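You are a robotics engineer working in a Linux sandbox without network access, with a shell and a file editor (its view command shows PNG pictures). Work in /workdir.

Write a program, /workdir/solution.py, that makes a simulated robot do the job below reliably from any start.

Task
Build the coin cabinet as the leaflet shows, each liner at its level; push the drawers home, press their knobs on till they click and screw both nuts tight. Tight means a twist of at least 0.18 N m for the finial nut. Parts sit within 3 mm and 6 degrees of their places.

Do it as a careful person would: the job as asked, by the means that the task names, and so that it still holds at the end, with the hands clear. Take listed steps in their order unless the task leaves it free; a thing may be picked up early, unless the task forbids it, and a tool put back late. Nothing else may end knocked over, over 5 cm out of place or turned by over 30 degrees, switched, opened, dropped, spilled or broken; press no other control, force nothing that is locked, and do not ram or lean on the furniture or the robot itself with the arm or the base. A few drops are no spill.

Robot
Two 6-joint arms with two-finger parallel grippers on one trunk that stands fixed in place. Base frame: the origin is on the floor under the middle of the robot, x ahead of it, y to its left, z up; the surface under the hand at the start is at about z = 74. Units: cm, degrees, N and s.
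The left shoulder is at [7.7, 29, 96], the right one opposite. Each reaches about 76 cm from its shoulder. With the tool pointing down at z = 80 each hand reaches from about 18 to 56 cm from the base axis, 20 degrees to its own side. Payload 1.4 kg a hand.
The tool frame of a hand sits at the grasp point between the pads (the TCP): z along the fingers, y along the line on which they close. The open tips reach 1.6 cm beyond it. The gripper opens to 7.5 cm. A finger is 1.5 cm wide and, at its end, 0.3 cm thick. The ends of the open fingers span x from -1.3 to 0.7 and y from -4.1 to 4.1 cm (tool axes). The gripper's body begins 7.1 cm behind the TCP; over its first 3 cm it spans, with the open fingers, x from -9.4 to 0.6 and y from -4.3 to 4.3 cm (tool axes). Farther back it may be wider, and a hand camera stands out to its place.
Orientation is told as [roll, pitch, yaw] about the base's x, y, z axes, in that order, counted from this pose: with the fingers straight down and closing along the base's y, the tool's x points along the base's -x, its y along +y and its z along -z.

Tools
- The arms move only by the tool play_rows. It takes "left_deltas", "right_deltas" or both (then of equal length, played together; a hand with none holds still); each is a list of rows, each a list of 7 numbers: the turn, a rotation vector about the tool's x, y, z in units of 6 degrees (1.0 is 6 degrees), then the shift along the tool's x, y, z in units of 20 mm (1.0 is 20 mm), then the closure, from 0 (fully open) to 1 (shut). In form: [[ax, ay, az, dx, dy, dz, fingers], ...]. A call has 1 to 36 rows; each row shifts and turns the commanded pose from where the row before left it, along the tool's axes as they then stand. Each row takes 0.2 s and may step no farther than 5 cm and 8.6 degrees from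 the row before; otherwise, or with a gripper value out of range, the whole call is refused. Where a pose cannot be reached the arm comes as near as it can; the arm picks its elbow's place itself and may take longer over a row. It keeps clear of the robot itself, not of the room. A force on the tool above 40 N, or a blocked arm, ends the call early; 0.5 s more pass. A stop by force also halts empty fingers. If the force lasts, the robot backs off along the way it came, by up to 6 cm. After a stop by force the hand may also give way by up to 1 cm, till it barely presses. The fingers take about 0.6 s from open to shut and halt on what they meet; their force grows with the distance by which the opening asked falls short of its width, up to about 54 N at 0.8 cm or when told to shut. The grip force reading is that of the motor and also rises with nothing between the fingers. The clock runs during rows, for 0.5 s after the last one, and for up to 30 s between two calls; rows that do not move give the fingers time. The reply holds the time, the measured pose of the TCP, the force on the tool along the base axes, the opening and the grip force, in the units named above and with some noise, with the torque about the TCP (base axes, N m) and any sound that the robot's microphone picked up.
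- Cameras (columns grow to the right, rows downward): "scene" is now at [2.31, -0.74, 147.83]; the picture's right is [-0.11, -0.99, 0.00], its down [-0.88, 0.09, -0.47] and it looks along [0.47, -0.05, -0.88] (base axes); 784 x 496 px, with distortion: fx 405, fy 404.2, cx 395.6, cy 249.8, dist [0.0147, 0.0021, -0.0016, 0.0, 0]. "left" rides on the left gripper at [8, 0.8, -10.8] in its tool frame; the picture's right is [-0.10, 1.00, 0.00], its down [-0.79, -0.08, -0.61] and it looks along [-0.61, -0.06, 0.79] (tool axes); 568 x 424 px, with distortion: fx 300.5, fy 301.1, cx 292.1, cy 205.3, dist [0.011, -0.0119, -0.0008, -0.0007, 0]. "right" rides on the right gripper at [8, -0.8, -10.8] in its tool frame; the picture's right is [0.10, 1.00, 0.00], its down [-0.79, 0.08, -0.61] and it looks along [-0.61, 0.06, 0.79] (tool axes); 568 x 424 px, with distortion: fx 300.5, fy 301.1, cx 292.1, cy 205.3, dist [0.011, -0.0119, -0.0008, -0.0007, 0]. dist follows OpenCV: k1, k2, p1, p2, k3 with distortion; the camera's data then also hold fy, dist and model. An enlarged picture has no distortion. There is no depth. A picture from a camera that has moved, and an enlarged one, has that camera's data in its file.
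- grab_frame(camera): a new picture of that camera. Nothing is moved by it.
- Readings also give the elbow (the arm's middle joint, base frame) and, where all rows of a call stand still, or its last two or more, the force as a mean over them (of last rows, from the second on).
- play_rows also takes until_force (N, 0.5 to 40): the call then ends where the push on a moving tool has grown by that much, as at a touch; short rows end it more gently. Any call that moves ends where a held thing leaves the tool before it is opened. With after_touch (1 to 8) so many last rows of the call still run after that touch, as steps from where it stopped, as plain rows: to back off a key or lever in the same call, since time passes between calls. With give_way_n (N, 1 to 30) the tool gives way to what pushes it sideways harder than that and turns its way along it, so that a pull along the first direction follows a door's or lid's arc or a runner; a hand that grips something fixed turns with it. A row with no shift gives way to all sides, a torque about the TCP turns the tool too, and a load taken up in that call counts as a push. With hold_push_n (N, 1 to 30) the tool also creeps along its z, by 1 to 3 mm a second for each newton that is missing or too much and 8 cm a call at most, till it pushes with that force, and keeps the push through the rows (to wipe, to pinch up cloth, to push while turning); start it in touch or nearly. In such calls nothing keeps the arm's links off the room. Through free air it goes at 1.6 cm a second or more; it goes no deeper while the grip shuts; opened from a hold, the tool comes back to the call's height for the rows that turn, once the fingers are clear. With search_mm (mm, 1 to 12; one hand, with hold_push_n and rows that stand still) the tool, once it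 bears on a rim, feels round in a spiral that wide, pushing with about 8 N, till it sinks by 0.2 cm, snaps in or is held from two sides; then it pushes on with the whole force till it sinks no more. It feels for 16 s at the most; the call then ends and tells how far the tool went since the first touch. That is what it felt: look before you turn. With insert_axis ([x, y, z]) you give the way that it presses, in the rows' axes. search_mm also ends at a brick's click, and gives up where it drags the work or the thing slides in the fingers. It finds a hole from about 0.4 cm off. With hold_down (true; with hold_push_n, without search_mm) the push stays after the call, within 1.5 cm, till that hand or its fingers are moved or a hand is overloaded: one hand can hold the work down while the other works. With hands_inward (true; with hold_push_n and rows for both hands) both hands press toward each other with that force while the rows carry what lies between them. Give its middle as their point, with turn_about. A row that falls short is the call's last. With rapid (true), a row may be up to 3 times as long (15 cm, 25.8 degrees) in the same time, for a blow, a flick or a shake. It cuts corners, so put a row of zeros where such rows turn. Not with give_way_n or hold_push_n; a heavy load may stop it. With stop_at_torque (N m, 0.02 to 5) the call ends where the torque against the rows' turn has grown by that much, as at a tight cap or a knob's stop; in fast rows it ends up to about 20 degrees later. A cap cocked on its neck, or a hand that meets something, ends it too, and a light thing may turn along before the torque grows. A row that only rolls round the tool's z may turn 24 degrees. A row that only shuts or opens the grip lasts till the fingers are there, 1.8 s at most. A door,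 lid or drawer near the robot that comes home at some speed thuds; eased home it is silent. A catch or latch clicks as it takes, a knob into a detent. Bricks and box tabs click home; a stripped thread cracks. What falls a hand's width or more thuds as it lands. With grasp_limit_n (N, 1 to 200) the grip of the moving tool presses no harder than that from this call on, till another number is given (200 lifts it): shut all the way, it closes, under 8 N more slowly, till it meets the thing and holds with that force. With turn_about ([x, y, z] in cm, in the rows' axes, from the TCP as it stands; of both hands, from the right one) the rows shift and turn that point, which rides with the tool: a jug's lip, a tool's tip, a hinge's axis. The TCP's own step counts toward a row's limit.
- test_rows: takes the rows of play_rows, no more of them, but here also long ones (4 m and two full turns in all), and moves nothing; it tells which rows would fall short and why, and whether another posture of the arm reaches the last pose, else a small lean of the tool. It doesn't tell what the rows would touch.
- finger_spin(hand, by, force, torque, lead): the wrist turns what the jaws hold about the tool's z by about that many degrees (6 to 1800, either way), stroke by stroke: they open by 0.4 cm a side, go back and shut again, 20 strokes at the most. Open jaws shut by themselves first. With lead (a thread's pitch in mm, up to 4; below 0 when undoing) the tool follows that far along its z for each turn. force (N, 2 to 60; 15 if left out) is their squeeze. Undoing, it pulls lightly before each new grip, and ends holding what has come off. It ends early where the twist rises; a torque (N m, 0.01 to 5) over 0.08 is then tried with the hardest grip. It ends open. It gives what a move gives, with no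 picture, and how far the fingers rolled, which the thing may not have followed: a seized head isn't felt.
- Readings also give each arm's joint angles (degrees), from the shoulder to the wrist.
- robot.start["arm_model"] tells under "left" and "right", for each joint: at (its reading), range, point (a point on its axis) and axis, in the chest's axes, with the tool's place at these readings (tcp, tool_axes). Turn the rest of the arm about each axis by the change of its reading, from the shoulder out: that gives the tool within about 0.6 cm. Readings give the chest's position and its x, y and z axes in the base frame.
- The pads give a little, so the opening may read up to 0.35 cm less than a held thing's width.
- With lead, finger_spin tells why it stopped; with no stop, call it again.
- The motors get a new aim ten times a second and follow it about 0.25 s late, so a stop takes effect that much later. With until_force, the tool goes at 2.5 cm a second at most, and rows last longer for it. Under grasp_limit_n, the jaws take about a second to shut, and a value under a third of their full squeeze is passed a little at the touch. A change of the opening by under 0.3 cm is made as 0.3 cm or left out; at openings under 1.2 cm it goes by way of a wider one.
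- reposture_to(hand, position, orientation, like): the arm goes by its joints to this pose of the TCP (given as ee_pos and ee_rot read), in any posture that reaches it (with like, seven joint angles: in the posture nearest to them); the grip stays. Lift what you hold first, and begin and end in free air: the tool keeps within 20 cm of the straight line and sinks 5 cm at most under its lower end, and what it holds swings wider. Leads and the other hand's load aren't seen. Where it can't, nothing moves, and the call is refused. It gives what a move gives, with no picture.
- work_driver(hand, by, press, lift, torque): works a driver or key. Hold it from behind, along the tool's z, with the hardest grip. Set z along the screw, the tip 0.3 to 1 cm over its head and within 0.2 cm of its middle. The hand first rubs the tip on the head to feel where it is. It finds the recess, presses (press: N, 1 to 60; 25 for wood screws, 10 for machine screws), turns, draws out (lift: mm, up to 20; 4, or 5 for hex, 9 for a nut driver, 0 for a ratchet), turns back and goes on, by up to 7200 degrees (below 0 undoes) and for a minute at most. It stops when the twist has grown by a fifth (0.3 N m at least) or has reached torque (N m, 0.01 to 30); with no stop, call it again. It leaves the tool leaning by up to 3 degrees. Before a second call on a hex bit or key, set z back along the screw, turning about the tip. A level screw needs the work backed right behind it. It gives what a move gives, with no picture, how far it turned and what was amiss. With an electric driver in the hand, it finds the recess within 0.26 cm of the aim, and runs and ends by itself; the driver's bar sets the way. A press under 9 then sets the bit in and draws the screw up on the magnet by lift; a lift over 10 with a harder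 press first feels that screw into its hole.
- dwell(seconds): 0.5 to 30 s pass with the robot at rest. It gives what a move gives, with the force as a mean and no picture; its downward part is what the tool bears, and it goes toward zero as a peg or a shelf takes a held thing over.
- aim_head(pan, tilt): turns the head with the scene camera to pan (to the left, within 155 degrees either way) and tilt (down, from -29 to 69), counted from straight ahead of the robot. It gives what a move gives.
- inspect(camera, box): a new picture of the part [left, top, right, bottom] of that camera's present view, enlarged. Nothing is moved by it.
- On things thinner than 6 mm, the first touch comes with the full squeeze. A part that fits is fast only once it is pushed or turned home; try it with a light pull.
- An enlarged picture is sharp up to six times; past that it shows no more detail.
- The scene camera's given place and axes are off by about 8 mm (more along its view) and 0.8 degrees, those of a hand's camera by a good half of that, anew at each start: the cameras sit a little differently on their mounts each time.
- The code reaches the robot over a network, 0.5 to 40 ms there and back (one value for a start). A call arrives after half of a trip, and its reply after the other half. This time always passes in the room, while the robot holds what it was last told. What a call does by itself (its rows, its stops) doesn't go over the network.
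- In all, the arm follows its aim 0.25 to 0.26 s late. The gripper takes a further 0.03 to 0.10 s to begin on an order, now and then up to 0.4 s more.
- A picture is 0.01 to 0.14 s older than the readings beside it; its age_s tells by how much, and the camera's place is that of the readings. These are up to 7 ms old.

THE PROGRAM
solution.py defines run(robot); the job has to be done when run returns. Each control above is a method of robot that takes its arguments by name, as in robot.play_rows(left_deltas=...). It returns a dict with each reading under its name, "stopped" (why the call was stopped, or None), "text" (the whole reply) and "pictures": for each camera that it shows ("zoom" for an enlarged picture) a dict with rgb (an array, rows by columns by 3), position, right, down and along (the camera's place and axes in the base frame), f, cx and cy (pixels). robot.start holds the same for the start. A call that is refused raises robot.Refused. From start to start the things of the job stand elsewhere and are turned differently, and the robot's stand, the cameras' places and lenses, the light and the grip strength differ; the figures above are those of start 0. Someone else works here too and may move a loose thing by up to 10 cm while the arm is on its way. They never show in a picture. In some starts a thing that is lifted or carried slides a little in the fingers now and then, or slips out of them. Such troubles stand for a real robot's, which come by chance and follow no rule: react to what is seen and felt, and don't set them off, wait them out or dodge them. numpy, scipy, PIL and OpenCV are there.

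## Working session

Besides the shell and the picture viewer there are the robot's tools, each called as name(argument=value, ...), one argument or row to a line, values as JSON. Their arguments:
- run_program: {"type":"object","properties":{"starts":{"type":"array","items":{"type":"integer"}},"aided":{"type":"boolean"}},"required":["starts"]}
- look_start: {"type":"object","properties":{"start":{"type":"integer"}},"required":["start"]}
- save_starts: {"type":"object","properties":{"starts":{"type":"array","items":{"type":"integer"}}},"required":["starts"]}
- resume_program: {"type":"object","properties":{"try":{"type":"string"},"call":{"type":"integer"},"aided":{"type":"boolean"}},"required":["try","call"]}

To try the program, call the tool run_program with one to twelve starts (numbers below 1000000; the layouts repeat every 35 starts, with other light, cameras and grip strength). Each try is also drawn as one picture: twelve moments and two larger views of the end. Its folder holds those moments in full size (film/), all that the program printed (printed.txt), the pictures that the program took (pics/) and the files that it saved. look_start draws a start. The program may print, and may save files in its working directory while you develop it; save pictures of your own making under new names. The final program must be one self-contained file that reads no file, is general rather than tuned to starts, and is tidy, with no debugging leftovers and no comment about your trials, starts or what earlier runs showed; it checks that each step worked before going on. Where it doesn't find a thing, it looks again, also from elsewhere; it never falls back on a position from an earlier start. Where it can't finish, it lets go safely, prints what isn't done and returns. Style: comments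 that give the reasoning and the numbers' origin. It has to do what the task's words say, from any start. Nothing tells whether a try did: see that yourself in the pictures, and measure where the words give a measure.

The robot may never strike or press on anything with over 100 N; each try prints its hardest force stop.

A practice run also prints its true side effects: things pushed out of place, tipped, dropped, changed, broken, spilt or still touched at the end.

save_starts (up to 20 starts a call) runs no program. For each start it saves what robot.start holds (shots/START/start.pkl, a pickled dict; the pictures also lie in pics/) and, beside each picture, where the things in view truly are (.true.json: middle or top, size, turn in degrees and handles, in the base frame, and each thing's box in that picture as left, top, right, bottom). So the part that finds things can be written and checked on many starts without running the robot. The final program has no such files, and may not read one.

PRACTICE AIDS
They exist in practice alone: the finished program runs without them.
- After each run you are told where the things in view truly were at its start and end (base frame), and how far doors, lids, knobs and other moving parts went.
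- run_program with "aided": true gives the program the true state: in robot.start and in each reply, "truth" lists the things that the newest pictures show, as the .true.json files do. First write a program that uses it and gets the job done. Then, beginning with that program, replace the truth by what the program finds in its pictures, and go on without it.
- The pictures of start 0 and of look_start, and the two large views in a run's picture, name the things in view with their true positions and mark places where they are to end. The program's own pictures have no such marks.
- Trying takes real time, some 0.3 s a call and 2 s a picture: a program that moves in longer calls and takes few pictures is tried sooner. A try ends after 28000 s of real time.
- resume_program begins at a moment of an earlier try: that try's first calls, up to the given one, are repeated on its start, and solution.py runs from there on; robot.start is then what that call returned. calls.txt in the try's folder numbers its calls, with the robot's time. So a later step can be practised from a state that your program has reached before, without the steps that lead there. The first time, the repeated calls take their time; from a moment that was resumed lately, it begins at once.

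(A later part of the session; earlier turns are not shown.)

```bash
cd /workdir; sed -n 1,290p src/k_job.py
```

```text
# ---------------------------------------------------------------------------
# The job, in the leaflet's order
# ---------------------------------------------------------------------------
PANEL_X = 51.0      # as far out as this the fingers still close square on a panel that faces the robot
DRAGGED = spread((0.6, 0.6, 0.005), (0.03, 0.03, 2))        # the doubt in a tray that was slid along
TIGHT = 0.3         # N m; 0.18 are asked for, and the pads slip on the knurl long before the thread could strip
SLIDING = spread((0.3, 0.08, 0.02), (0.2, 0.2, 0.7))        # the doubt in a drawer on its rails
LOOSE_FIT = spread((0.08, 0.08, 0.03), (0.4, 0.4, 0.7))     # the play of a part in its seat


class Job(Hands):
    def prepare(self):
        for arm in self.arms:
            self.park(arm)
        self.turn_head(0, 58)
        self.survey(self.overview())
        log('missing', [p.name for p in self.parts if not p.found], self.order)  #DBG
        if self.order is None:
            raise Trouble('the leaflet could not be read')
        for arm, tray in zip(self.arms, self.trays.values()):
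            self.get_bearings(arm, tray)
            self.park(arm)
        self.look_around(self.parts)

    def look_around(self, wanted):
        """Search for the wanted parts that the head does not find with the hands' cameras, which see behind things."""
        places = [(x, y, 0) for y in (-53, -34, -14, 14, 40) for x in (-14, 2, 18)]
        # A part that has been seen before is first looked for near that place.
        if len(wanted) == 1:
            places.sort(key=lambda place: np.linalg.norm(at(self.between, place) - wanted[0].middle))
        for place in places:
            point, arm = at(self.between, place), self.left if place[1] > 0 else self.right
            if not all(part.found for part in wanted) and not arm.held and self.watch(arm, point, distances=(20, 26)):
                self.look([arm], {})
                overview = Overview([arm.view()])
                for part in wanted:
                    if not part.found and part.kind in FACES:
                        self.search(part, overview)
                self.search_brass(overview)
                log('looked around', place, [p.name for p in self.parts if not p.found])  #DBG
                self.park(arm)

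    def in_cabinet(self, T):
        return lambda: self.plinth.world @ T

    def site(self, x=40.0, yaw=0.0):
        """A place for the cabinet midway between the trays and clear of the leaflet.

        Facing the robot at x = 40, both hands reach over its rods and square on to its back.
        """
        T = self.between
        x = min(x, self.fixtures['leaflet'].T[0, 3] - (10.5 if yaw else 12.5))
        return flat_pose(*at(T, (x - T[0, 3], 0, 0))[:2], TABLE_Z, yaw_of(T) + yaw)

    def keep_free(self):
        """The room that the cabinet and the way of its drawers take up at either of its sites."""
        return Body('site', slab((-18, 14), both(11), (0, 15)), self.site())

    def clear(self, zone):
        """Set the loose parts aside that lie in the zone."""
        for part in self.parts:
            if part.found and part.parent is None and part is not self.plinth:
                balls = skin(part, np.eye(4))
                if clearance(balls[None, :, :3], balls[:, 3], [zone])[0] < 0:
                    log('CLEAR', part.name)  #DBG
                    self.set_aside(part, self.spots(part, [self.keep_free()]))

    def set_plinth(self):
        site = self.site()
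        self.clear(Body('site', slab(both(7.3), both(9.2), (0, 15)), site))
        seen = False
        for _ in range(5):
            for arm in self.arms:
                self.park(arm)
            seen |= self.orient_plinth()
            distance, angle = apart(self.plinth.T, site)[0], wrap(yaw_of(self.plinth.T) - yaw_of(site))
            log('plinth', seen, distance, angle)  #DBG
            if seen and distance < 1.5 and abs(angle) < 5:
                return
            if not seen and abs(angle) > 90:
                self.plinth.T = self.plinth.T @ flat_pose(0, 0, 0, 180)
            # More than a quarter turn would cross the hands, so a larger one is made in two goes.
            self.carry_plinth(site @ flat_pose(0, 0, 0, angle / 2 if seen and abs(angle) > 105 else 0), 12.5)
        raise Trouble('the plinth does not face the front')

    def turn_cabinet(self, slack=1):
        """The hand rolls by 118 degrees at most. For its camera to pass over the cabinet when it brings a
        knob, the front has to be farther out and turned away from the right shoulder.

        Pressing on knobs may shift it; it is brought back once it is off by slack times 1.5 cm or 5 degrees.
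        """
        site = self.site(45.0, -12.0)
        # The lowest drawer will need the room in front.
        zone = slab(both(7.6), both(9.5), (0, 15))
        zone.solid((-17, 0), both(6.3), (PLINTH_HEIGHT, 15))
        for _ in range(2):
            distance, angle = apart(self.plinth.T, site)
            log('cabinet', distance, angle)  #DBG
            if max(distance / 1.5, angle / 5) < slack or any(arm.held for arm in self.arms):
                return
            self.clear(Body('site', zone, site))
            for arm in self.arms:
                self.park(arm)
            self.carry_plinth(site, ROD_TIP - 0.6)

    def need(self, part):
        """Search for the part if it has been lost."""
        if not part.found:
            for arm in self.arms:
                self.park(arm)
            self.survey(self.overview())
            self.look_around([part])
        if not part.found:
            raise Trouble(f'the {part.name} is not found')

    def rake(self, part):
        """Draw a nut or a knob nearer by 7 cm, under the shut fingers. It may tumble, and has to be found anew."""
        def hold(drawn):
            return flat_pose(*part.middle[:2], part.middle[2] + part.shape.profile[:, 1].max(), heading) @ pose(-drawn * EX)

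        arm = min(self.arms, key=lambda a: np.linalg.norm(a.base - part.middle))
        heading = math.degrees(math.atan2(*(part.middle - arm.base)[1::-1]))
        grip = best_grip([arm], [Stop(hold(drawn), 2 * EZ) for drawn in (0, 7)], rakes(), self.obstacles(part))[1]
        self.park(arm.other)
        arm.open_to(0, grasp_limit_n=20)
        self.travel(arm, arm.reach(shifted(hold(0) @ grip.T, 2 * EZ)))
        self.see_loose(arm, part)
        arm.settle(hold(0) @ grip.T, within=0.2, tries=3)
        way = arm.reach([hold(drawn) @ grip.T for drawn in range(8)])
        arm.play(arm.paced(way + arm.aim - arm.q + arm.lead(-4 * EZ, part.middle), 2))
        log('raked', gap(arm.tool.T, hold(7) @ grip.T), arm.force)  #DBG
        part.found = False
        arm.relax()
        arm.slide(shifted(arm.tool.T, 3 * EZ))

    def fit_part(self, part, seat, host, finish=None):
        # After a mishap the part may well be in its seat.
        if (part.parent is host or not part.found) and self.find_in_seat(part, seat, host):
            return
        self.need(part)
        if isinstance(part.shape, Turned) and part.parent is None and not any(
                np.isfinite(ease(arm, pick_stops(part), self.grips[part.kind]).max()) for arm in self.arms):
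            self.rake(part)
            self.need(part)
        arm, stop = self.fetch(part, seat)
        self.put(arm, seat, stop, host, finish or self.looks_home)

    def fit_side(self, side, y):
        seat = Seat(self.in_cabinet(pose((0, y, SIDE_FOOT))), {self.plinth: NUDGED},
                    (ROD_TIP - SIDE_FOOT, PLINTH_HEIGHT - SIDE_FOOT))
        self.fit_part(side, seat, self.plinth)

    def between_sides(self, x, z):
        """The pose at the height z of the cabinet, midway between the sides as they truly stand."""
        def where():
            left, right = (at(side.T, (x, 0, z - SIDE_FOOT)) for side in self.sides)
            return self.plinth.world @ flat_pose(*(left + right)[:2] / 2, z, math.degrees(math.atan2(right[0] - left[0], 2 * ROD_Y)))
        return where

    def carcass(self):
        return {self.plinth: NUDGED, **dict.fromkeys(self.sides, LOOSE_FIT)}

    def fit_back(self):
        mouth = self.between_sides(4.81, TOP_FOOT)
        drop = TOP_FOOT - PLINTH_HEIGHT
        self.fit_part(self.back, Seat(lambda: mouth() @ pose((0, 0, -drop)), self.carcass(), (drop, drop - 0.53)), self.plinth)

    def fit_liner(self, i):
        """The drawers are alike, so the liner goes into any that it can be brought to."""
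        def seat(drawer):
            # The drawer's front stands 1.1 cm above its walls and is passed a little to the rear.
            return Seat(lambda: drawer.world @ pose(LINER_SEAT), {drawer: NUDGED}, (DRAWER_WALL - LINER_SEAT[2],),
                        air=1.45, aside=0.35 * EX)

        liner, drawers = self.liners[self.order[i]], self.drawers
        if liner.found and liner.parent is None and liner.way_out is None:
            k = next((k for k in range(i, 4) if drawers[k].found
                      and self.plan(liner, seat(drawers[k]).stops(liner.kind), lambda: self.spots(liner))), i)
            drawers[i], drawers[k] = drawers[k], drawers[i]
        self.need(drawers[i])
        # Right before the robot's plate there is no room for the hand.
        point = at(drawers[i].world, LINER_SEAT)
        if point[0] < 30 and not any(np.isfinite(ease(arm, seat(drawers[i]).stops(liner.kind), self.grips[liner.kind],
                                                      self.obstacles(liner)).max()) for arm in self.arms):
            self.set_aside(drawers[i], [s for s in self.spots(drawers[i], [self.keep_free()]) if 30 < at(s.T, LINER_SEAT)[0] < 44])
        self.fit_part(liner, seat(drawers[i]), drawers[i])

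    def fit_drawer(self, drawer, level):
        # It goes in half a centimetre high, to clear the rails' ends, and is let go where the hand has room.
        shorts = (1.5, 2.5, 3.3) if level > PLINTH_HEIGHT else (1.5, 2.5, 3.5, 4.5)
        self.fit_part(drawer, Seat(self.between_sides(DRAWER_FRONT, level + 0.5), self.carcass(), (DRAWER_LENGTH,),
                                   -EX, shorts, sink=0.5), self.plinth)

    def push_home(self, drawer, level, click=False):
        """Push on the drawer's front, or on its knob, until it is flush with the sides and, if need be, a click is heard."""
        seat = Seat(self.between_sides(DRAWER_FRONT, level), self.carcass(), out=-EX)
        knob = next((k for k in self.knobs if k.parent is drawer), None)
        for beyond in (0.1, 0.3, 0.6, None):
            log('push home', seat.depth(drawer))  #DBG
            # A knob that has twice borne double the force that it takes has snapped in between two calls, unheard.
            loose = click and not self.clicked() and beyond in (0.1, 0.3)
            # 0.3 cm are allowed; the cameras are good to 0.1 cm.
            if seat.depth(drawer) < (0.2 if knob else 0.14) and not loose:
                return
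            if beyond is None:
                raise Trouble(f'{drawer.name} does not go home')
            point = (-KNOB_LENGTH * bool(knob), 0, KNOB_HOLE)
            self.push(drawer, point, seat, beyond, SLIDING, (lambda arm: self.press(arm, knob, seat)) if loose else None)

    def choose(self, parts, i, seat):
        """Of alike parts, bring the one that is easiest to get to the seat to the place i in their list."""
        scores = {}
        for k in range(i, len(parts)):
            if parts[i].found and parts[i].parent is None and parts[k].found and max(scores.values(), default=-9) < -1:
                move = self.plan(parts[k], seat.stops(parts[k].kind), lambda: self.spots(parts[k]))
                scores[k] = move.score if move else -np.inf
        k = max(scores, key=scores.get, default=i)
        log('choose', scores)  #DBG
        parts[i], parts[k] = parts[k], parts[i]
        return parts[i]

    def fit_knob(self, i):
        def finish(arms, seat, stop):
            arm = arms[0]
            for radius in (0.6, 0.9, None):
                if self.clicked():
                    break
                # The drawer and the grip give, so a pin beside the hole feels much like one in it.
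                self.see_held(arms, seat, knob.shape.corners)
                log('  pin: depth %.2f astray %.2f' % (seat.depth(knob), self.astray(arm, seat, stop.twin)), 'drawer out %.2f' % (DRAWER_FRONT - drawer.T[0, 3]))  #DBG
                if (ajar := DRAWER_FRONT - drawer.T[0, 3]) > 0.3:
                    arm.slide(shifted(arm.tool.T, -ajar * seat.outward()), 3)
                    drawer.T = shifted(drawer.T, ajar * EX)
                if seat.depth(knob) < 0.55 * PIN_LENGTH:
                    self.press(arm, knob, seat)
                    break
                if radius is None or self.astray(arm, seat, stop.twin) > 0.7:
                    break
                self.wiggle(arm, seat, stop.twin, radius)
                self.feed(arm, seat, stop.twin, -0.15, 0.17, 0.3, 0.2)
            if self.clicked():
                knob.move_to(seat.pose(0, stop.twin))
            return self.clicked()

        drawer = self.drawers[i]
        seat = Seat(lambda: drawer.world @ pose((0, 0, KNOB_HOLE), rot(EY, -90)),
                    {self.plinth: NUDGED, drawer: SLIDING}, (PIN_LENGTH,), air=0.6)
        if not self.clicked() and self.knobs[i].parent is None:
            self.turn_cabinet(2)
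        knob = self.choose(self.knobs, i, seat)
        if not self.clicked():
            self.fit_part(knob, seat, drawer, finish)
        knob.found, knob.parent = True, drawer
        knob.move_to(seat.where())
        self.push_home(drawer, DRAWER_LEVELS[i], click=True)
        if not self.clicked():
            print(f'The {knob.name} is pressed on as far as it goes, but no click was heard.')

    def press(self, arm, knob, seat):
        """Press the knob on. If the cabinet slides away before it clicks, the other hand holds that down for a second go."""
        self.bear_on(arm, knob, seat)
        if not self.clicked():
            with self.held_down(arm.other):
                self.bear_on(arm, knob, seat)

    @contextlib.contextmanager
    def held_down(self, arm):
        """Within this block the arm's fingertips lean on the top liner with 20 N, so that the cabinet does not slide."""
        gap_left, before = 0.3, arm.q
        tips = [(x, y, DRAWER_LEVELS[-1] + LINER_SEAT[2] + 0.55 + gap_left) for x, y in ((2, 0), (1.5, -2), (1.5, 2), (-2.5, 0))]
        grips = [grip for tip in tips for angle in range(0, 180, 30)
                 for grip in pinches([tip], rot(EZ, angle) @ EY, range(-45, 46, 15), 0, abs(tip[1]) / 4)]
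        grip = best_grip([arm], [Stop(self.plinth.T, 3 * EZ)], grips, self.obstacles(), wary=True)[1]
        arm.open_to(0, grasp_limit_n=20)
        self.travel(arm, arm.reach(shifted(self.plinth.T @ grip.T, 3 * EZ)))
        self.look([arm], {self.plinth: 9 * NUDGED}, at(self.plinth.T, self.plinth.shape.corners))
        arm.settle(self.plinth.T @ grip.T, within=0.2, tries=3)
        try:
            arm.slide(shifted(arm.tool.T, -gap_left * EZ), 2)
            arm.play(arm.paced([arm.aim + arm.lead(-20 * EZ, at(arm.tool.T, FINGERTIP * EZ))], 2))
            log('  hold down', gap(arm.tool.T, self.plinth.T @ grip.T), arm.force)  #DBG
            yield
        finally:
            log('  held down', gap(arm.tool.T, self.plinth.T @ grip.T), arm.force)  #DBG
            arm.relax()
            arm.slide(shifted(arm.tool.T, 3 * EZ))
        self.travel(arm, before)

    def bear_on(self, arm, knob, seat):
        """Bear on the knob, 2 N harder at each step, until it snaps in or the cabinet slides, as it does at about 12 N if left free."""
```

```bash
cd /workdir; sed -n 290,520p src/k_job.py; cat dev/final_run.py; cat src/y_run.py; cat src/0_head.py
```

```text
        """Bear on the knob, 2 N harder at each step, until it snaps in or the cabinet slides, as it does at about 12 N if left free."""
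        point, start, inward, gone = knob.middle, arm.tool.T, -seat.outward(), 0
        for i in range(13):
            if self.clicked() or gone > 0.9:
                break
            # The joints' friction would lead the push aside, so the hand is steered back onto the pin's axis.
            aim = arm.aim + arm.lead(2 * inward, point) + 0.7 * (arm.reach(shifted(start, gone * inward)) - arm.q)
            # A pin that has caught on the rim comes free when it is rubbed round.
            rub = [arm.lead(2 * rot(inward, angle) @ EZ, point) for angle in range(0, 360, 60)] * (i > 2)
            arm.play(arm.paced(aim + np.array([*rub, np.zeros(6)]), 3))
            gone = (arm.tool.T - start)[:3, 3] @ inward
            log('  press', 2 * i + 2, (arm.tool.T - start)[:3, 3] @ seat.where()[:3, :3], arm.force, self.link.heard)  #DBG
        arm.relax()
        # The pin's last stretch and the give of the wrist make up 0.6 cm at most.
        self.plinth.T = shifted(self.plinth.T, max(0, gone - 0.6) * inward * (1, 1, 0))

    def fit_top(self):
        if self.top.found and self.top.parent is None and self.top.way_out is None:
            self.turn_cabinet(2)
        self.fit_part(self.top, Seat(self.in_cabinet(pose((0, 0, TOP_FOOT))), {self.plinth: NUDGED}, (ROD_TIP - TOP_FOOT,)),
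                      self.plinth)

    def fit_nut(self, i, y):
        rest = TOP_FOOT + TOP_THICKNESS + NUT_RUN
        seat = Seat(self.in_cabinet(pose((0, y, rest))), {self.plinth: NUDGED, self.top: LOOSE_FIT}, (ROD_TIP - rest,), air=0.7)
        self.fit_part(self.choose(self.nuts, i, seat), seat, self.plinth)

    def longest_stroke(self, nut):
        """By how many degrees the nut can be turned in one stroke at most, and the arm and the grip that begin it."""
        strokes = []
        for arm, T in itertools.product(self.arms, spinners()):
            poses = np.array([flat_pose(0, 0, 0, -angle) @ T for angle in range(0, 720, 6)])
            q, slack = arm.backward(nut.world @ poses)
            good = (slack > 4) & (arm.room(q, self.obstacles(nut), NUT_WIDTH + 1.8, wary=False) > 0.2)
            good[1:] &= np.abs(np.diff(q, axis=0)).max(1) < 20
            # The hand comes and goes at a stroke's beginning.
            starts = np.flatnonzero(arm.backward(drawn_back(nut.world @ poses[:60], 3.3))[1] > 2)
            strokes += [(6 * good[k:].argmin() - 6, arm, Grip(poses[k], NUT_WIDTH, 0, 3.3)) for k in starts]
        return max(strokes, key=lambda stroke: stroke[0], default=(0, None, None))

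    def screw_tight(self, nut):
        """Run the nut down with a light grip until it bears, then tighten it slowly with the hardest."""
        def hold(angle):
            return nut.world @ flat_pose(0, 0, -NUT_PITCH * angle / 360, -angle) @ grip.T

        span, arm, grip = self.longest_stroke(nut)
        log('SCREW', arm and arm.name, span)  #DBG
        if span < 45:
            raise Trouble(f'no hand can turn the {nut.name}')
        self.park(arm.other)
        self.close_on(arm, nut, grip, lambda: hold(0), 20)
        home, bears = TOP_FOOT + TOP_THICKNESS, False
        for _ in range(int(NUT_RUN / NUT_PITCH * 360 / span) + 8):
            angles = spaced(0, min(span, 70), 2) if bears else spaced(0, span, 8)
            felt = arm.twist(arm.reach([hold(angle) for angle in angles]), TIGHT if bears else TIGHT / 2)
            turned = wrap(-yaw_of(arm.tool.T @ inv(hold(0))) - 120) + 120
            log('  stroke', round(turned), felt, arm.torque, gap(arm.tool.T, hold(turned))[:3], arm.opening, 'z %.2f' % (nut.T[2, 3] - home))  #DBG
            arm.open_to(NUT_WIDTH + 1.6)
            nut.T[2, 3] = home if felt else max(home, nut.T[2, 3] - NUT_PITCH * turned / 360)
            arm.play(arm.reach([hold(angle) for angle in spaced(turned, 0, 8)]))
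            if bears and felt:
                break
            bears = felt
            # Each grip pulls the soft arm's aim a little aside, which would add up.
            arm.aim = arm.q
            arm.settle(hold(0), within=0.1, tries=4)
            self.pinch(arm, nut, grip, 200 if bears else 20)
        else:
            raise Trouble(f'the {nut.name} does not get tight')
        arm.slide(drawn_back(arm.tool.T, grip.back))
        around = at(nut.world, nut.shape.corners)
        seen = self.look([arm], {self.top: LOOSE_FIT, nut: spread((0.03, 0.03, 0.3), 0.3)}, around, around)
        log('  nut', seen, nut.T[:3, 3] - (0, 0, home))  #DBG
        if not seen or nut.T[2, 3] > home + 0.4:
            raise Trouble(f'the {nut.name} is not down on the top')

    def fit_board(self):
        seat = Seat(lambda: self.top.world @ pose((4.78, 0, 0.3)), {self.plinth: NUDGED, self.top: LOOSE_FIT}, (TOP_THICKNESS - 0.3,))
        self.fit_part(self.board, seat, self.top)

    @contextlib.contextmanager
    def loaded(self, tray):
        """Within this block, what stands on the tray moves with it."""
        riders = [p for p in self.parts if p.found and p.parent is None
                  and np.all(np.abs(at(inv(tray.T), p.middle)[:2]) < tray.shape.hi[0, :2])]
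        for part in riders:
            part.attach(tray)
        try:
            yield
        finally:
            for part in riders:
                part.attach(None)

    def draw_near(self, tray, panel):
        """The fingers cannot close square on a panel at the far end of the reach, and askew it would jam
        in its slot. So its tray is first drawn nearer, by the panel."""
        for _ in range(3):
            distance = panel.T[0, 3] - PANEL_X
            log('DRAW', distance)  #DBG
            if distance < 1.5 or abs(at(inv(tray.T), panel.middle)[0] - 15.2) > 1:
                return
            # The soft arm stays about a centimetre behind.
            pull = -(distance + 1) * tray.T[:3, 0]
            arm, grip = best_grip(self.arms, [Stop(panel.T, pull)], hooks(panel.kind), self.obstacles(panel))
            self.park(arm.other)
            self.close_on(arm, panel, grip, lambda: panel.T @ grip.T, 12)
            before = arm.tool.T[:3, 3]
            arm.slide(shifted(arm.tool.T, pull), 2.5)
            arm.relax()
            with self.loaded(tray):
                tray.T = shifted(tray.T, (arm.tool.T[:3, 3] - before) * (1, 1, 0))
                arm.open_to(grip.width + 2)
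                arm.slide(drawn_back(arm.tool.T, 3.5))
                if not self.look([arm], {tray: DRAGGED}, at(tray.T, tray.shape.corners)):
                    raise Trouble(f'the {tray.name} is not seen')

    def put_back(self, tray):
        """Push a tray that was drawn near back to its place, by the holder of the panel."""
        point = (14.38, 0, 2.3) if tray.kind == 'left tray' else (14.3, -5.6, 1.4)
        for _ in range(3):
            distance = (self.homes[tray] - tray.T)[:3, 3] @ tray.T[:3, 0]
            log('tray off', gap(tray.T, self.homes[tray]) * (1, 1, 1, 57, 57, 57))  #DBG
            if distance < 1.5:
                return
            home = tray.T @ pose((distance, 0, 0))
            with self.loaded(tray):
                self.push(tray, point, Seat(lambda: home, out=-EX), 0, DRAGGED)

    def steps(self):
        """The steps' names, what does each, and whether the job has to stop if it fails."""
        left, right = self.trays.values()
        steps = [('survey', self.prepare, True), ('plinth', self.set_plinth, True),
                 ('left tray near', lambda: self.draw_near(left, self.back), False),
                 ('left side', lambda: self.fit_side(self.sides[0], ROD_Y), True),
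                 ('right side', lambda: self.fit_side(self.sides[1], -ROD_Y), True),
                 ('back', self.fit_back, True), ('left tray back', lambda: self.put_back(left), False),
                 ('turn cabinet', self.turn_cabinet, False)]
        for i, level in enumerate(DRAWER_LEVELS):
            steps += [(f'liner {i + 1}', lambda i=i: self.fit_liner(i), True),
                      (f'drawer {i + 1}', lambda i=i, z=level: self.fit_drawer(self.drawers[i], z), True),
                      (f'push {i + 1}', lambda i=i, z=level: self.push_home(self.drawers[i], z), True)]
        steps += [(f'knob {i + 1}', lambda i=i: self.fit_knob(i), True) for i in range(4)]
        steps += [('top', self.fit_top, True), ('right tray near', lambda: self.draw_near(right, self.board), False)]
        for i, y in enumerate(both(ROD_Y)):
            steps += [(f'nut {i + 1}', lambda i=i, y=y: self.fit_nut(i, y), True),
                      (f'screw {i + 1}', lambda i=i: self.screw_tight(self.nuts[i]), True)]
        return steps + [('board', self.fit_board, True), ('right tray back', lambda: self.put_back(right), False),
                        ('check', self.check_drawers, True)]

    def check_drawers(self):
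        """The work on the cabinet may have shaken a drawer out."""
        for arm in self.arms:
            self.park(arm)
        front = at(self.plinth.T, corners((DRAWER_FRONT - 2, -7, 0), (DRAWER_FRONT, 7, TOP_FOOT)))
        arms = [self.right] * self.watch(self.right, front.mean(0), self.drawers, distances=(11, 16), outward=-self.plinth.T[:3, 0])
        if not self.look(arms, {**self.carcass(), **dict.fromkeys(self.drawers, SLIDING)}, front):
            raise Trouble('the drawers are not seen')
        for drawer, level in zip(self.drawers, DRAWER_LEVELS):
            self.push_home(drawer, level)

    def stand_by(self, arm):
        """Take a hand out of the head's view. What it holds stays upright."""
        if not arm.held:
            # The fingers may still be round something.
            arm.open_to(min(FULL_OPENING, arm.opening + 1.4))
            if arm.room(arm.q[None], self.obstacles(), arm.opening, wary=False)[0] < 1:
                with contextlib.suppress(Trouble):
                    arm.slide(drawn_back(arm.tool.T, 3.3))
            return self.park(arm)
        q, slack = arm.backward(np.array([pose((x, arm.side * y, z), rot(EZ, yaw) @ arm.tool.T[:3, :3]) for x, y, z, yaw
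                                          in itertools.product((24, 30, 36), (28, 36), (100, 105), range(0, 360, 20))]))
        for k in np.argsort(np.abs(q - arm.q) @ JOINT_REACH + 1000 * (slack < 3))[:3]:
            if slack[k] >= 3 and self.travel(arm, q[k], must=False):
                return None

    def unload(self, arm):
        """Set down what the hand holds, if there is a place for it."""
        if arm.held and (spot := self.best_stop(arm, self.spots(arm.held))):
            self.set_down(arm, spot)

    def abandon(self, arm):
        """What the hand could not set down in a free place is lowered until it bears on something."""
        if arm.held:
            drop = at(arm.held.world, arm.held.shape.corners)[:, 2].min() - TABLE_Z
            way, slack = arm.backward(np.array(line(arm.tool.T, shifted(arm.tool.T, -drop * EZ))))
            with contextlib.suppress(Trouble):
                arm.play(arm.paced(way[np.minimum.accumulate(slack) > 0], 2), until_force=10)
            self.let_go(arm, None)

    def recover(self, failures):
        """Free the hands and take stock, since things may have slipped or been moved."""
        for arm in self.arms:
            arm.relax()
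            if arm.held:
                with contextlib.suppress(Trouble):
                    self.check_grip(arm)
            # A fresh grip may do better, but the thin panels would not stand on their own.
            if failures > 1 and arm.held and arm.held.kind not in ('back', 'board'):
                self.unload(arm)
        for arm in sorted(self.arms, key=lambda a: a.held is not None):
            self.stand_by(arm)
        if self.between is not None:
            self.survey(self.overview())

    def attempt(self, name, step):
        """Try a step up to ten times. Returns whether it was done."""
        self.link.heard, self.left.taboos, self.right.taboos = '', [], []
        for failures in range(10):
            try:
                if failures:
                    self.recover(failures)
                step()
                return True
            # A refused call, or a fit that breaks down on a poor picture, is met like any other trouble.
            except Exception as trouble:
                print(f'{name}: {trouble}')
                for arm in self.arms:
                    arm.taboos.append(arm.q)
                log('TROUBLE', name, trouble, '' if isinstance(trouble, Trouble) else traceback.format_exc())  #DBG
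        return False

    def finish(self):
        """Leave the hands empty and clear, and the trays in their places."""
        for action, things in ((self.unload, self.arms), (self.abandon, self.arms), (self.put_back, self.homes), (self.stand_by, self.arms)):
            for thing in things:
                try:
                    action(thing)
                except Exception as trouble:
                    print(f'tidying up: {trouble}')
def run(robot):
    job = Job(robot)
    steps = job.steps()
    for i, (name, step, needed) in enumerate(steps):
        if not job.attempt(name, step) and needed:
            print('Not done:', ', '.join(name for name, _, needed in steps[i:] if needed))
            break
    else:
        print('The cabinet is built.')
    job.finish()
def run(robot):
    job, resume = dev_job(robot)
    for name, step, needed in job.steps():
        if resume and name != resume:
            continue
        resume = None
        checkpoint(job, name)
        if name == STOP:
            return
        try:
            if not job.attempt(name, step) and needed:
                print('not done:', name)
                break
        except Exception:
            log(traceback.format_exc())
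            print('failed at', name, traceback.format_exc()[-200:])
            return
    else:
        print('all done')
    checkpoint(job, 'end')
    job.finish()
"""Builds the coin cabinet with two soft arms, guided by the head's and the hands' cameras."""
import contextlib
import itertools
import math
import re
import pickle, sys, time  #DBG

import cv2
import numpy as np
from scipy.linalg import block_diag
from scipy.optimize import linear_sum_assignment
from scipy.spatial.distance import cdist
from scipy.spatial.transform import Rotation
```

```bash
cd /workdir; cat src/i_grips.py
```

```text
# ---------------------------------------------------------------------------
# Ways to hold each part, and the choice of arm, grip and, if need be, a place to change grip
# ---------------------------------------------------------------------------
SPARE = 0.4         # the least gap between an opened finger and the part
PANELS = {'left side': 1.2, 'right side': 1.2, 'back': 3.0, 'board': 1.8}    # cm that clear their holders


class Grip:
    """The tool's pose in a part's frame, the width between the fingers, and how much it is disliked.

    back is how far the hand draws back along its fingers to be well clear of the part. A grip that is
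    not firm will do to move a part, but not to fit it.
    """

    def __init__(self, T, width, cost, back=2.8, firm=True):
        self.T, self.width, self.cost, self.back, self.firm = T, width, cost, back, firm
        # As a last resort a finger may brush against something.
        self.least_room = 0.05 if firm else -0.2


def drawn_back(T, distance):
    """One tool pose or many, drawn back along the fingers."""
    return shifted(T, -np.asarray(distance)[..., None] * T[..., :3, 2])


def pinches(tips, across, tilts, width, cost=0.0, down=-EZ, firm=True):
    """Grips that close along across and reach down to one of the tips, leaning by the tilts."""
    grips = []
    for tip, tilt, y in itertools.product(tips, tilts, (across, -across)):
        z = rot(across, tilt) @ down
        # A leaning finger reaches the tip with its lower corner, 0.72 cm from its middle.
        end = tip + 0.72 * np.clip(tilt / 30, -1, 1) * np.cross(across, z)
        T = pose(end - FINGERTIP * z, np.c_[np.cross(y, z), y, z])
        grips.append(Grip(T, width, cost + 0.3 * (tilt / 60) ** 2, firm=firm))
    return grips


def grip_table():
    leans, fine = range(-75, 76, 15), range(-60, 61, 5)
    # A side is held above its upper rail, the drawer's front above the liner.
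    side = pinches([(x, 0, 9.5) for x in (-3.5, -1, 2)], EY, leans, 1.32)
    liner = pinches([(0, 0, 0.85)], EX, leans[1:-1], 0.42) + pinches([(0, 0, 0.85)], EY, leans[1:-1], 2.7, 1, firm=False)
    table = {
        'left side': side, 'right side': side,
        'back': pinches([(0, y, 9.6) for y in (-3, -1.5, 0, 1.5, 3)], EX, fine, 0.5),
        'drawer': [g for y in (-3.7, -2, 0, 2, 3.7) for g in pinches([(0.395, y, 1.15)], EX, leans[1:-1], 0.79, 0.03 * abs(y))]
        + pinches([(9.33, 0, 0.6)], EX, leans[2:-2], 0.48, 0.8)
        + pinches([(x, y, 0.6) for x in (4, 7) for y in both(5.475)], EY, leans[2:-2], 0.51, 0.8),
        'top': pinches([(-0.83, 0, 1.45)], EX, leans[1:-1], 3.86) + pinches([(-0.83, 0, 1.45)], EY, leans[1:-1], 5.92, 0.1),
        'board': pinches([(0, y, 2.3) for y in (-2.5, 0, 2.5)], EX, fine, 0.6),
        # At the end of its reach the hand lies so flat that its camera leaves only the nut's upper part to hold.
        'nut': pinches([(0, 0, 0.35)], EY, (-45, -30, 0, 30, 45), NUT_WIDTH)
        + pinches([(-0.3, 0, 0.75)], EY, (49, 53), NUT_WIDTH, 1, firm=False)
        # One that has tumbled is taken from whichever side is up.
        + [grip for down in (rot(EY, tilt) @ -EZ for tilt in range(60, 181, 15))
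           for grip in pinches([0.8 * EZ + 0.6 * down], EY, (0,), NUT_WIDTH, 1, down, False)],
        # A knob is taken from the side at which it may lie uppermost.
        # One that lies in a tight place may be taken barely below its middle or by its two ends,
        # and one that stands on its head from the side of its pin.
        'knob': pinches([(-0.62, 0, 1.25)], EY, (-15, 0, 15), 1.8, down=-EX)
        + pinches([(-0.62, 0, 1.5)], EY, (-55, -50, -45, -40, -35, -25), 1.8, down=-EX)
        + pinches([(-0.15, 0, 1.0)], EY, (-30, -15, 0, 15, 30), 1.8, 1.5, -EX, False)
        + pinches([(-0.62, 0, 0.55)] + [(-0.15, y, 0.55) for y in (-0.4, 0, 0.4)], EZ, (0,), 2.5, 2, -EX, False)
        + pinches([(-0.3, 0, 0.9)], EY, (45, 55), 1.8, 1.5, -EX, False),
        **dict.fromkeys(WELL_RADII, liner)}
    backs = np.arange(2.8, 7, 0.5)
    for kind, grips in table.items():
        def room(grip, opening, distances):
            balls = hand_balls(opening)
            T = np.array([drawn_back(grip.T, d) for d in distances])
            return clearance(placed(balls, T), balls[:, 3], [Body(kind, SHAPES[kind])])

        # Drop the grips for which the hand would run into the part itself, or takes long to get clear of it.
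        table[kind] = []
        for grip in grips:
            clear = room(grip, 0, backs) > 0.7
            if clear.any() and (kind in ('nut', 'knob') or room(grip, grip.width + 2 * SPARE, (0, 1, 2)).min() > 0.1):
                grip.back = backs[clear.argmax()]
                table[kind].append(grip)
    return table


def squeezes():
    """Last resorts for a knob that has rolled to the wall. The fingers close at any angle to it, and turn it if they
    do not hold it. Only a lean of about 38 degrees keeps the camera off the wall and the hand's heel off the table."""
    z, r = SHAPES['knob'].profile.T
    grips = []
    for angle in range(0, 180, 10):
        across = rot(EX, angle) @ EZ
        lo, hi = (z * across[2] - r * abs(across[1])).min(), (z * across[2] + r * abs(across[1])).max()
        middle = 0.95 * EZ + ((lo + hi) / 2 - 0.95 * across[2]) * across - 0.72 * EX
        tips = [middle + offset * np.cross(EX, across) for offset in (-0.5, 0, 0.5)]
        grips += pinches(tips, across, (-38, -20, 20, 38), hi - lo, abs(wrap(angle, 90)) / 15, -EX, False)
    return grips


def hooks(kind):
    """Grips that reach forward over the top edge of an upright panel, to pull it along by."""
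    lo, hi = SHAPES[kind].bounds
    grips = []
    for y, tilt, lean, roll, facing in itertools.product(
            (-2.5, 0, 2.5), (15, 25, 35), (-40, -20, 0, 20, 40), both(90), (0, 180)):
        R = rot(EZ, facing) @ rot(EY, 180 - tilt) @ rot(EZ, roll) @ rot(EY, lean)
        # The pads meet the panel with their tips on one face and at its top edge on the other.
        width = (hi[0] - lo[0]) / math.cos(math.radians(tilt)) + 1.5 * math.sin(math.radians(tilt))
        grips.append(Grip(pose((0, y, hi[2] - 0.8) - 0.8 * R[:, 2], R), width, tilt / 30 + abs(lean) / 60 + abs(y) / 8))
    return grips


def pokes():
    """Ways to touch a face that looks along -x with the shut fingers' tips, in the frame of the point touched."""
    grips = []
    for dip, heading, roll in itertools.product(range(15, 91, 15), range(-45, 46, 15), range(0, 360, 90)):
        R = rot(EZ, heading) @ rot(EY, 90 + dip) @ rot(EZ, roll)
        tips = corners((-0.8, -0.3, FINGERTIP), (0.65, 0.3, FINGERTIP)) @ R.T
        foremost = tips[tips[:, 0] > tips[:, 0].max() - 0.01].mean(0)
        # The hand's camera should be in front of the face, to see it.
        blind = R[0] @ (8, 0, -10.8) - foremost[0] > -2
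        grips.append(Grip(pose(-foremost, R), 0, abs(heading) / 40 + 0.3 * (roll % 180 > 0) + 2 * blind))
    return grips


def rakes():
    """Ways to lay the shut fingers flat on a thing, with their tips beyond it, in a frame at its top whose x looks away.

    With its camera at the side the hand can lie flatter, and so reach farther, than for any grip.
    """
    turns = [(rot(EY, 180 - tilt) @ rot(EZ, roll), tilt / 10) for tilt in range(54, 70, 3) for roll in both(90)]
    return [Grip(pose(1.3 * EX - FINGERTIP * R[:, 2], R), 0, cost) for R, cost in turns]


def spinners():
    """Grips for turning a nut. The grasp point lies beside the wrist's axis, so a small lean keeps the wrist
    more still. The nut lies well inside the pads, since at their straight edge it would be squeezed out."""
    return [pinches([(0, 0, 0.35)], EY, (tilt,), NUT_WIDTH)[0].T @ pose((0.35, 0, 0)) for tilt in (-8, 0, -16, 8)]


def twins(kind):
    """The turns about its own z after which a part of this kind looks the same."""
    count = 24 if kind in ('nut', 'knob') else 2 if kind == 'back' or kind in WELL_RADII else 1
    return [flat_pose(0, 0, 0, 360 * i / count) for i in range(count)]


class Stop:
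    """A pose in which a part is taken or left, the way out of it (cm, base axes), and its cost.

    twin is the turn of the part that it stands for; short, at a seat, is how far from home the part is left.
    """

    def __init__(self, T, out, cost=0.0, twin=None, short=None):
        self.T, self.out, self.cost, self.twin, self.short = T, np.asarray(out, float), cost, twin, short


def ease(arm, stops, grips, bodies=None, most=300, wary=False):
    """How well the arm can serve each stop with each grip: 0 at best, -inf if not at all.

    Without bodies only the joints are judged. With them, the most promising pairs are also checked
    for room: on the way in with the part, and on the way out with opened fingers. The other arm
    is taken to make way, unless wary.
    """
    T = np.array([s.T for s in stops])[:, None] @ np.array([g.T for g in grips])
    out = np.array([s.out for s in stops])[:, None]
    back = np.array([g.back for g in grips])
    keys = [drawn_back(T, back * k) for k in (0, 0.5, 1)] + [shifted(T, out * k) for k in (0.3, 0.65, 1)]
    q, slack = arm.backward(np.stack(keys, 2))
    slack = np.where(np.abs(np.diff(q[:, :, [2, 1, 0, 3, 4, 5]], axis=2)).max((2, 3)) < 45, slack.min(2), -1)
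    score = np.where(slack > 1.5, -3 * np.exp(-slack / 5), -np.inf) - np.array([s.cost for s in stops])[:, None]
    score -= 2.5 * arm.unlucky(q).max(2)
    score[np.outer([s.short is not None for s in stops], [not g.firm for g in grips])] = -np.inf
    # Poses that put the hand's heel or its camera into the table need no closer check.
    score[(T[..., 2, :3] @ PALM_BALLS[:, :3].T + T[..., 2, 3:] - PALM_BALLS[:, 3]).min(-1) < TABLE_Z - 0.2] = -np.inf
    if bodies is None:
        return score
    # Each grip's best stops come first.
    order = np.argsort((np.argsort(np.argsort(-score, 0), 0) - 0.1 * score).ravel())[:most]
    pairs = np.array(np.unravel_index(order[np.isfinite(score.ravel()[order])], score.shape)).T
    checked = np.full(score.shape, -np.inf)
    widths = np.array([g.width for g in grips])
    for width in set(widths[pairs[:, 1]]):
        i, j = pairs[widths[pairs[:, 1]] == width].T
        room = arm.room(q[i, j].reshape(-1, 6), bodies, width + 2 * SPARE, wary=wary).reshape(-1, 6).min(1)
        least = np.array([grips[k].least_room for k in j])
        checked[i, j] = np.where(room > least, score[i, j] - 2 * np.exp(-np.maximum(room, least) / 0.25), -np.inf)
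    return checked


def pick_stops(part):
    out = PANELS.get(part.kind, 2.0) * EZ if part.way_out is None else part.way_out
    # A round part's turns are counted from the one in which its x is uppermost.
    first = flat_pose(0, 0, 0, math.degrees(math.atan2(part.world[2, 1], part.world[2, 0])) * isinstance(part.shape, Turned))
    return [Stop(part.world @ first @ S, out, twin=first @ S) for S in twins(part.kind)]


def best_grip(arms, stops, grips, bodies, wary=False):
    """The arm and the grip that serve all of the stops best."""
    score = np.array([ease(arm, stops, grips, bodies, 600, wary).sum(0) - [g.cost for g in grips] for arm in arms])
    if not np.isfinite(score.max()):
        raise Trouble('no hand reaches there')
    k, j = np.unravel_index(score.argmax(), score.shape)
    log('GRIP', arms[k].name, score.max(), grips[j].T[:3, 3], 'z', grips[j].T[:3, 2], 'x', grips[j].T[:3, 0])  #DBG
    return arms[k], grips[j]


class Move:
    """One carry: the arm, the grip, and the stops at its two ends."""

    def __init__(self, arm, grip, start, end, score):
        self.arm, self.grip, self.start, self.end, self.score = arm, grip, start, end, score


def best_move(arms, grips, starts, ends, bodies, spots):
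    """The best carry from one of the starts to one of the ends, or the first of two by way of a spot.

    The bodies are in the way; spots() lists free places on the table.
    """
    dislike = np.array([g.cost for g in grips])
    take = {arm: ease(arm, starts, grips, bodies, 450) - dislike for arm in arms}
    leave = {arm: ease(arm, ends, grips, bodies) for arm in arms}
    moves = []
    for arm in arms:
        total = take[arm].max(0) + leave[arm].max(0)
        j = total.argmax()
        moves.append(Move(arm, grips[j], starts[take[arm][:, j].argmax()], ends[leave[arm][:, j].argmax()], total[j]))
    # A change of grip costs about as much as a joint right at its limit.
    detour = 3.0
    if max(m.score for m in moves) < -detour - 1 and (places := spots()):
        def totals(stops, obstacles):
            """Per stop the score of the best pair of carries, and the arm and grip of the first."""
            first, second = np.full((2, len(stops), len(arms), len(grips)), -np.inf)
            for k, arm in enumerate(arms):
                before, after = take[arm].max(0), leave[arm].max(0) - dislike
                used = np.flatnonzero(np.isfinite(np.maximum(before, after)))
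                if len(used):
                    there = ease(arm, stops, [grips[j] for j in used], obstacles, 500)
                    first[:, k, used], second[:, k, used] = before[used] + there, after[used] + there
            first, second = first.reshape(len(stops), -1), second.reshape(len(stops), -1)
            return first.max(1) + second.max(1) - detour, first.argmax(1)

        rough = totals(places, None)[0]
        ranked = [places[i] for i in np.argsort(-rough) if np.isfinite(rough[i])]
        for batch in [ranked[:24]] + [ranked[24 + k::max(8, len(ranked) // 24)] for k in range(8)]:
            if batch:
                total, first = totals(batch, bodies)
                i = total.argmax()
                k, j = divmod(first[i], len(grips))
                moves.append(Move(arms[k], grips[j], starts[take[arms[k]][:, j].argmax()], batch[i], total[i]))
                if total[i] > -detour - 2.5:
                    break
    move = max(moves, key=lambda m: m.score)
    return move if np.isfinite(move.score) else None
```

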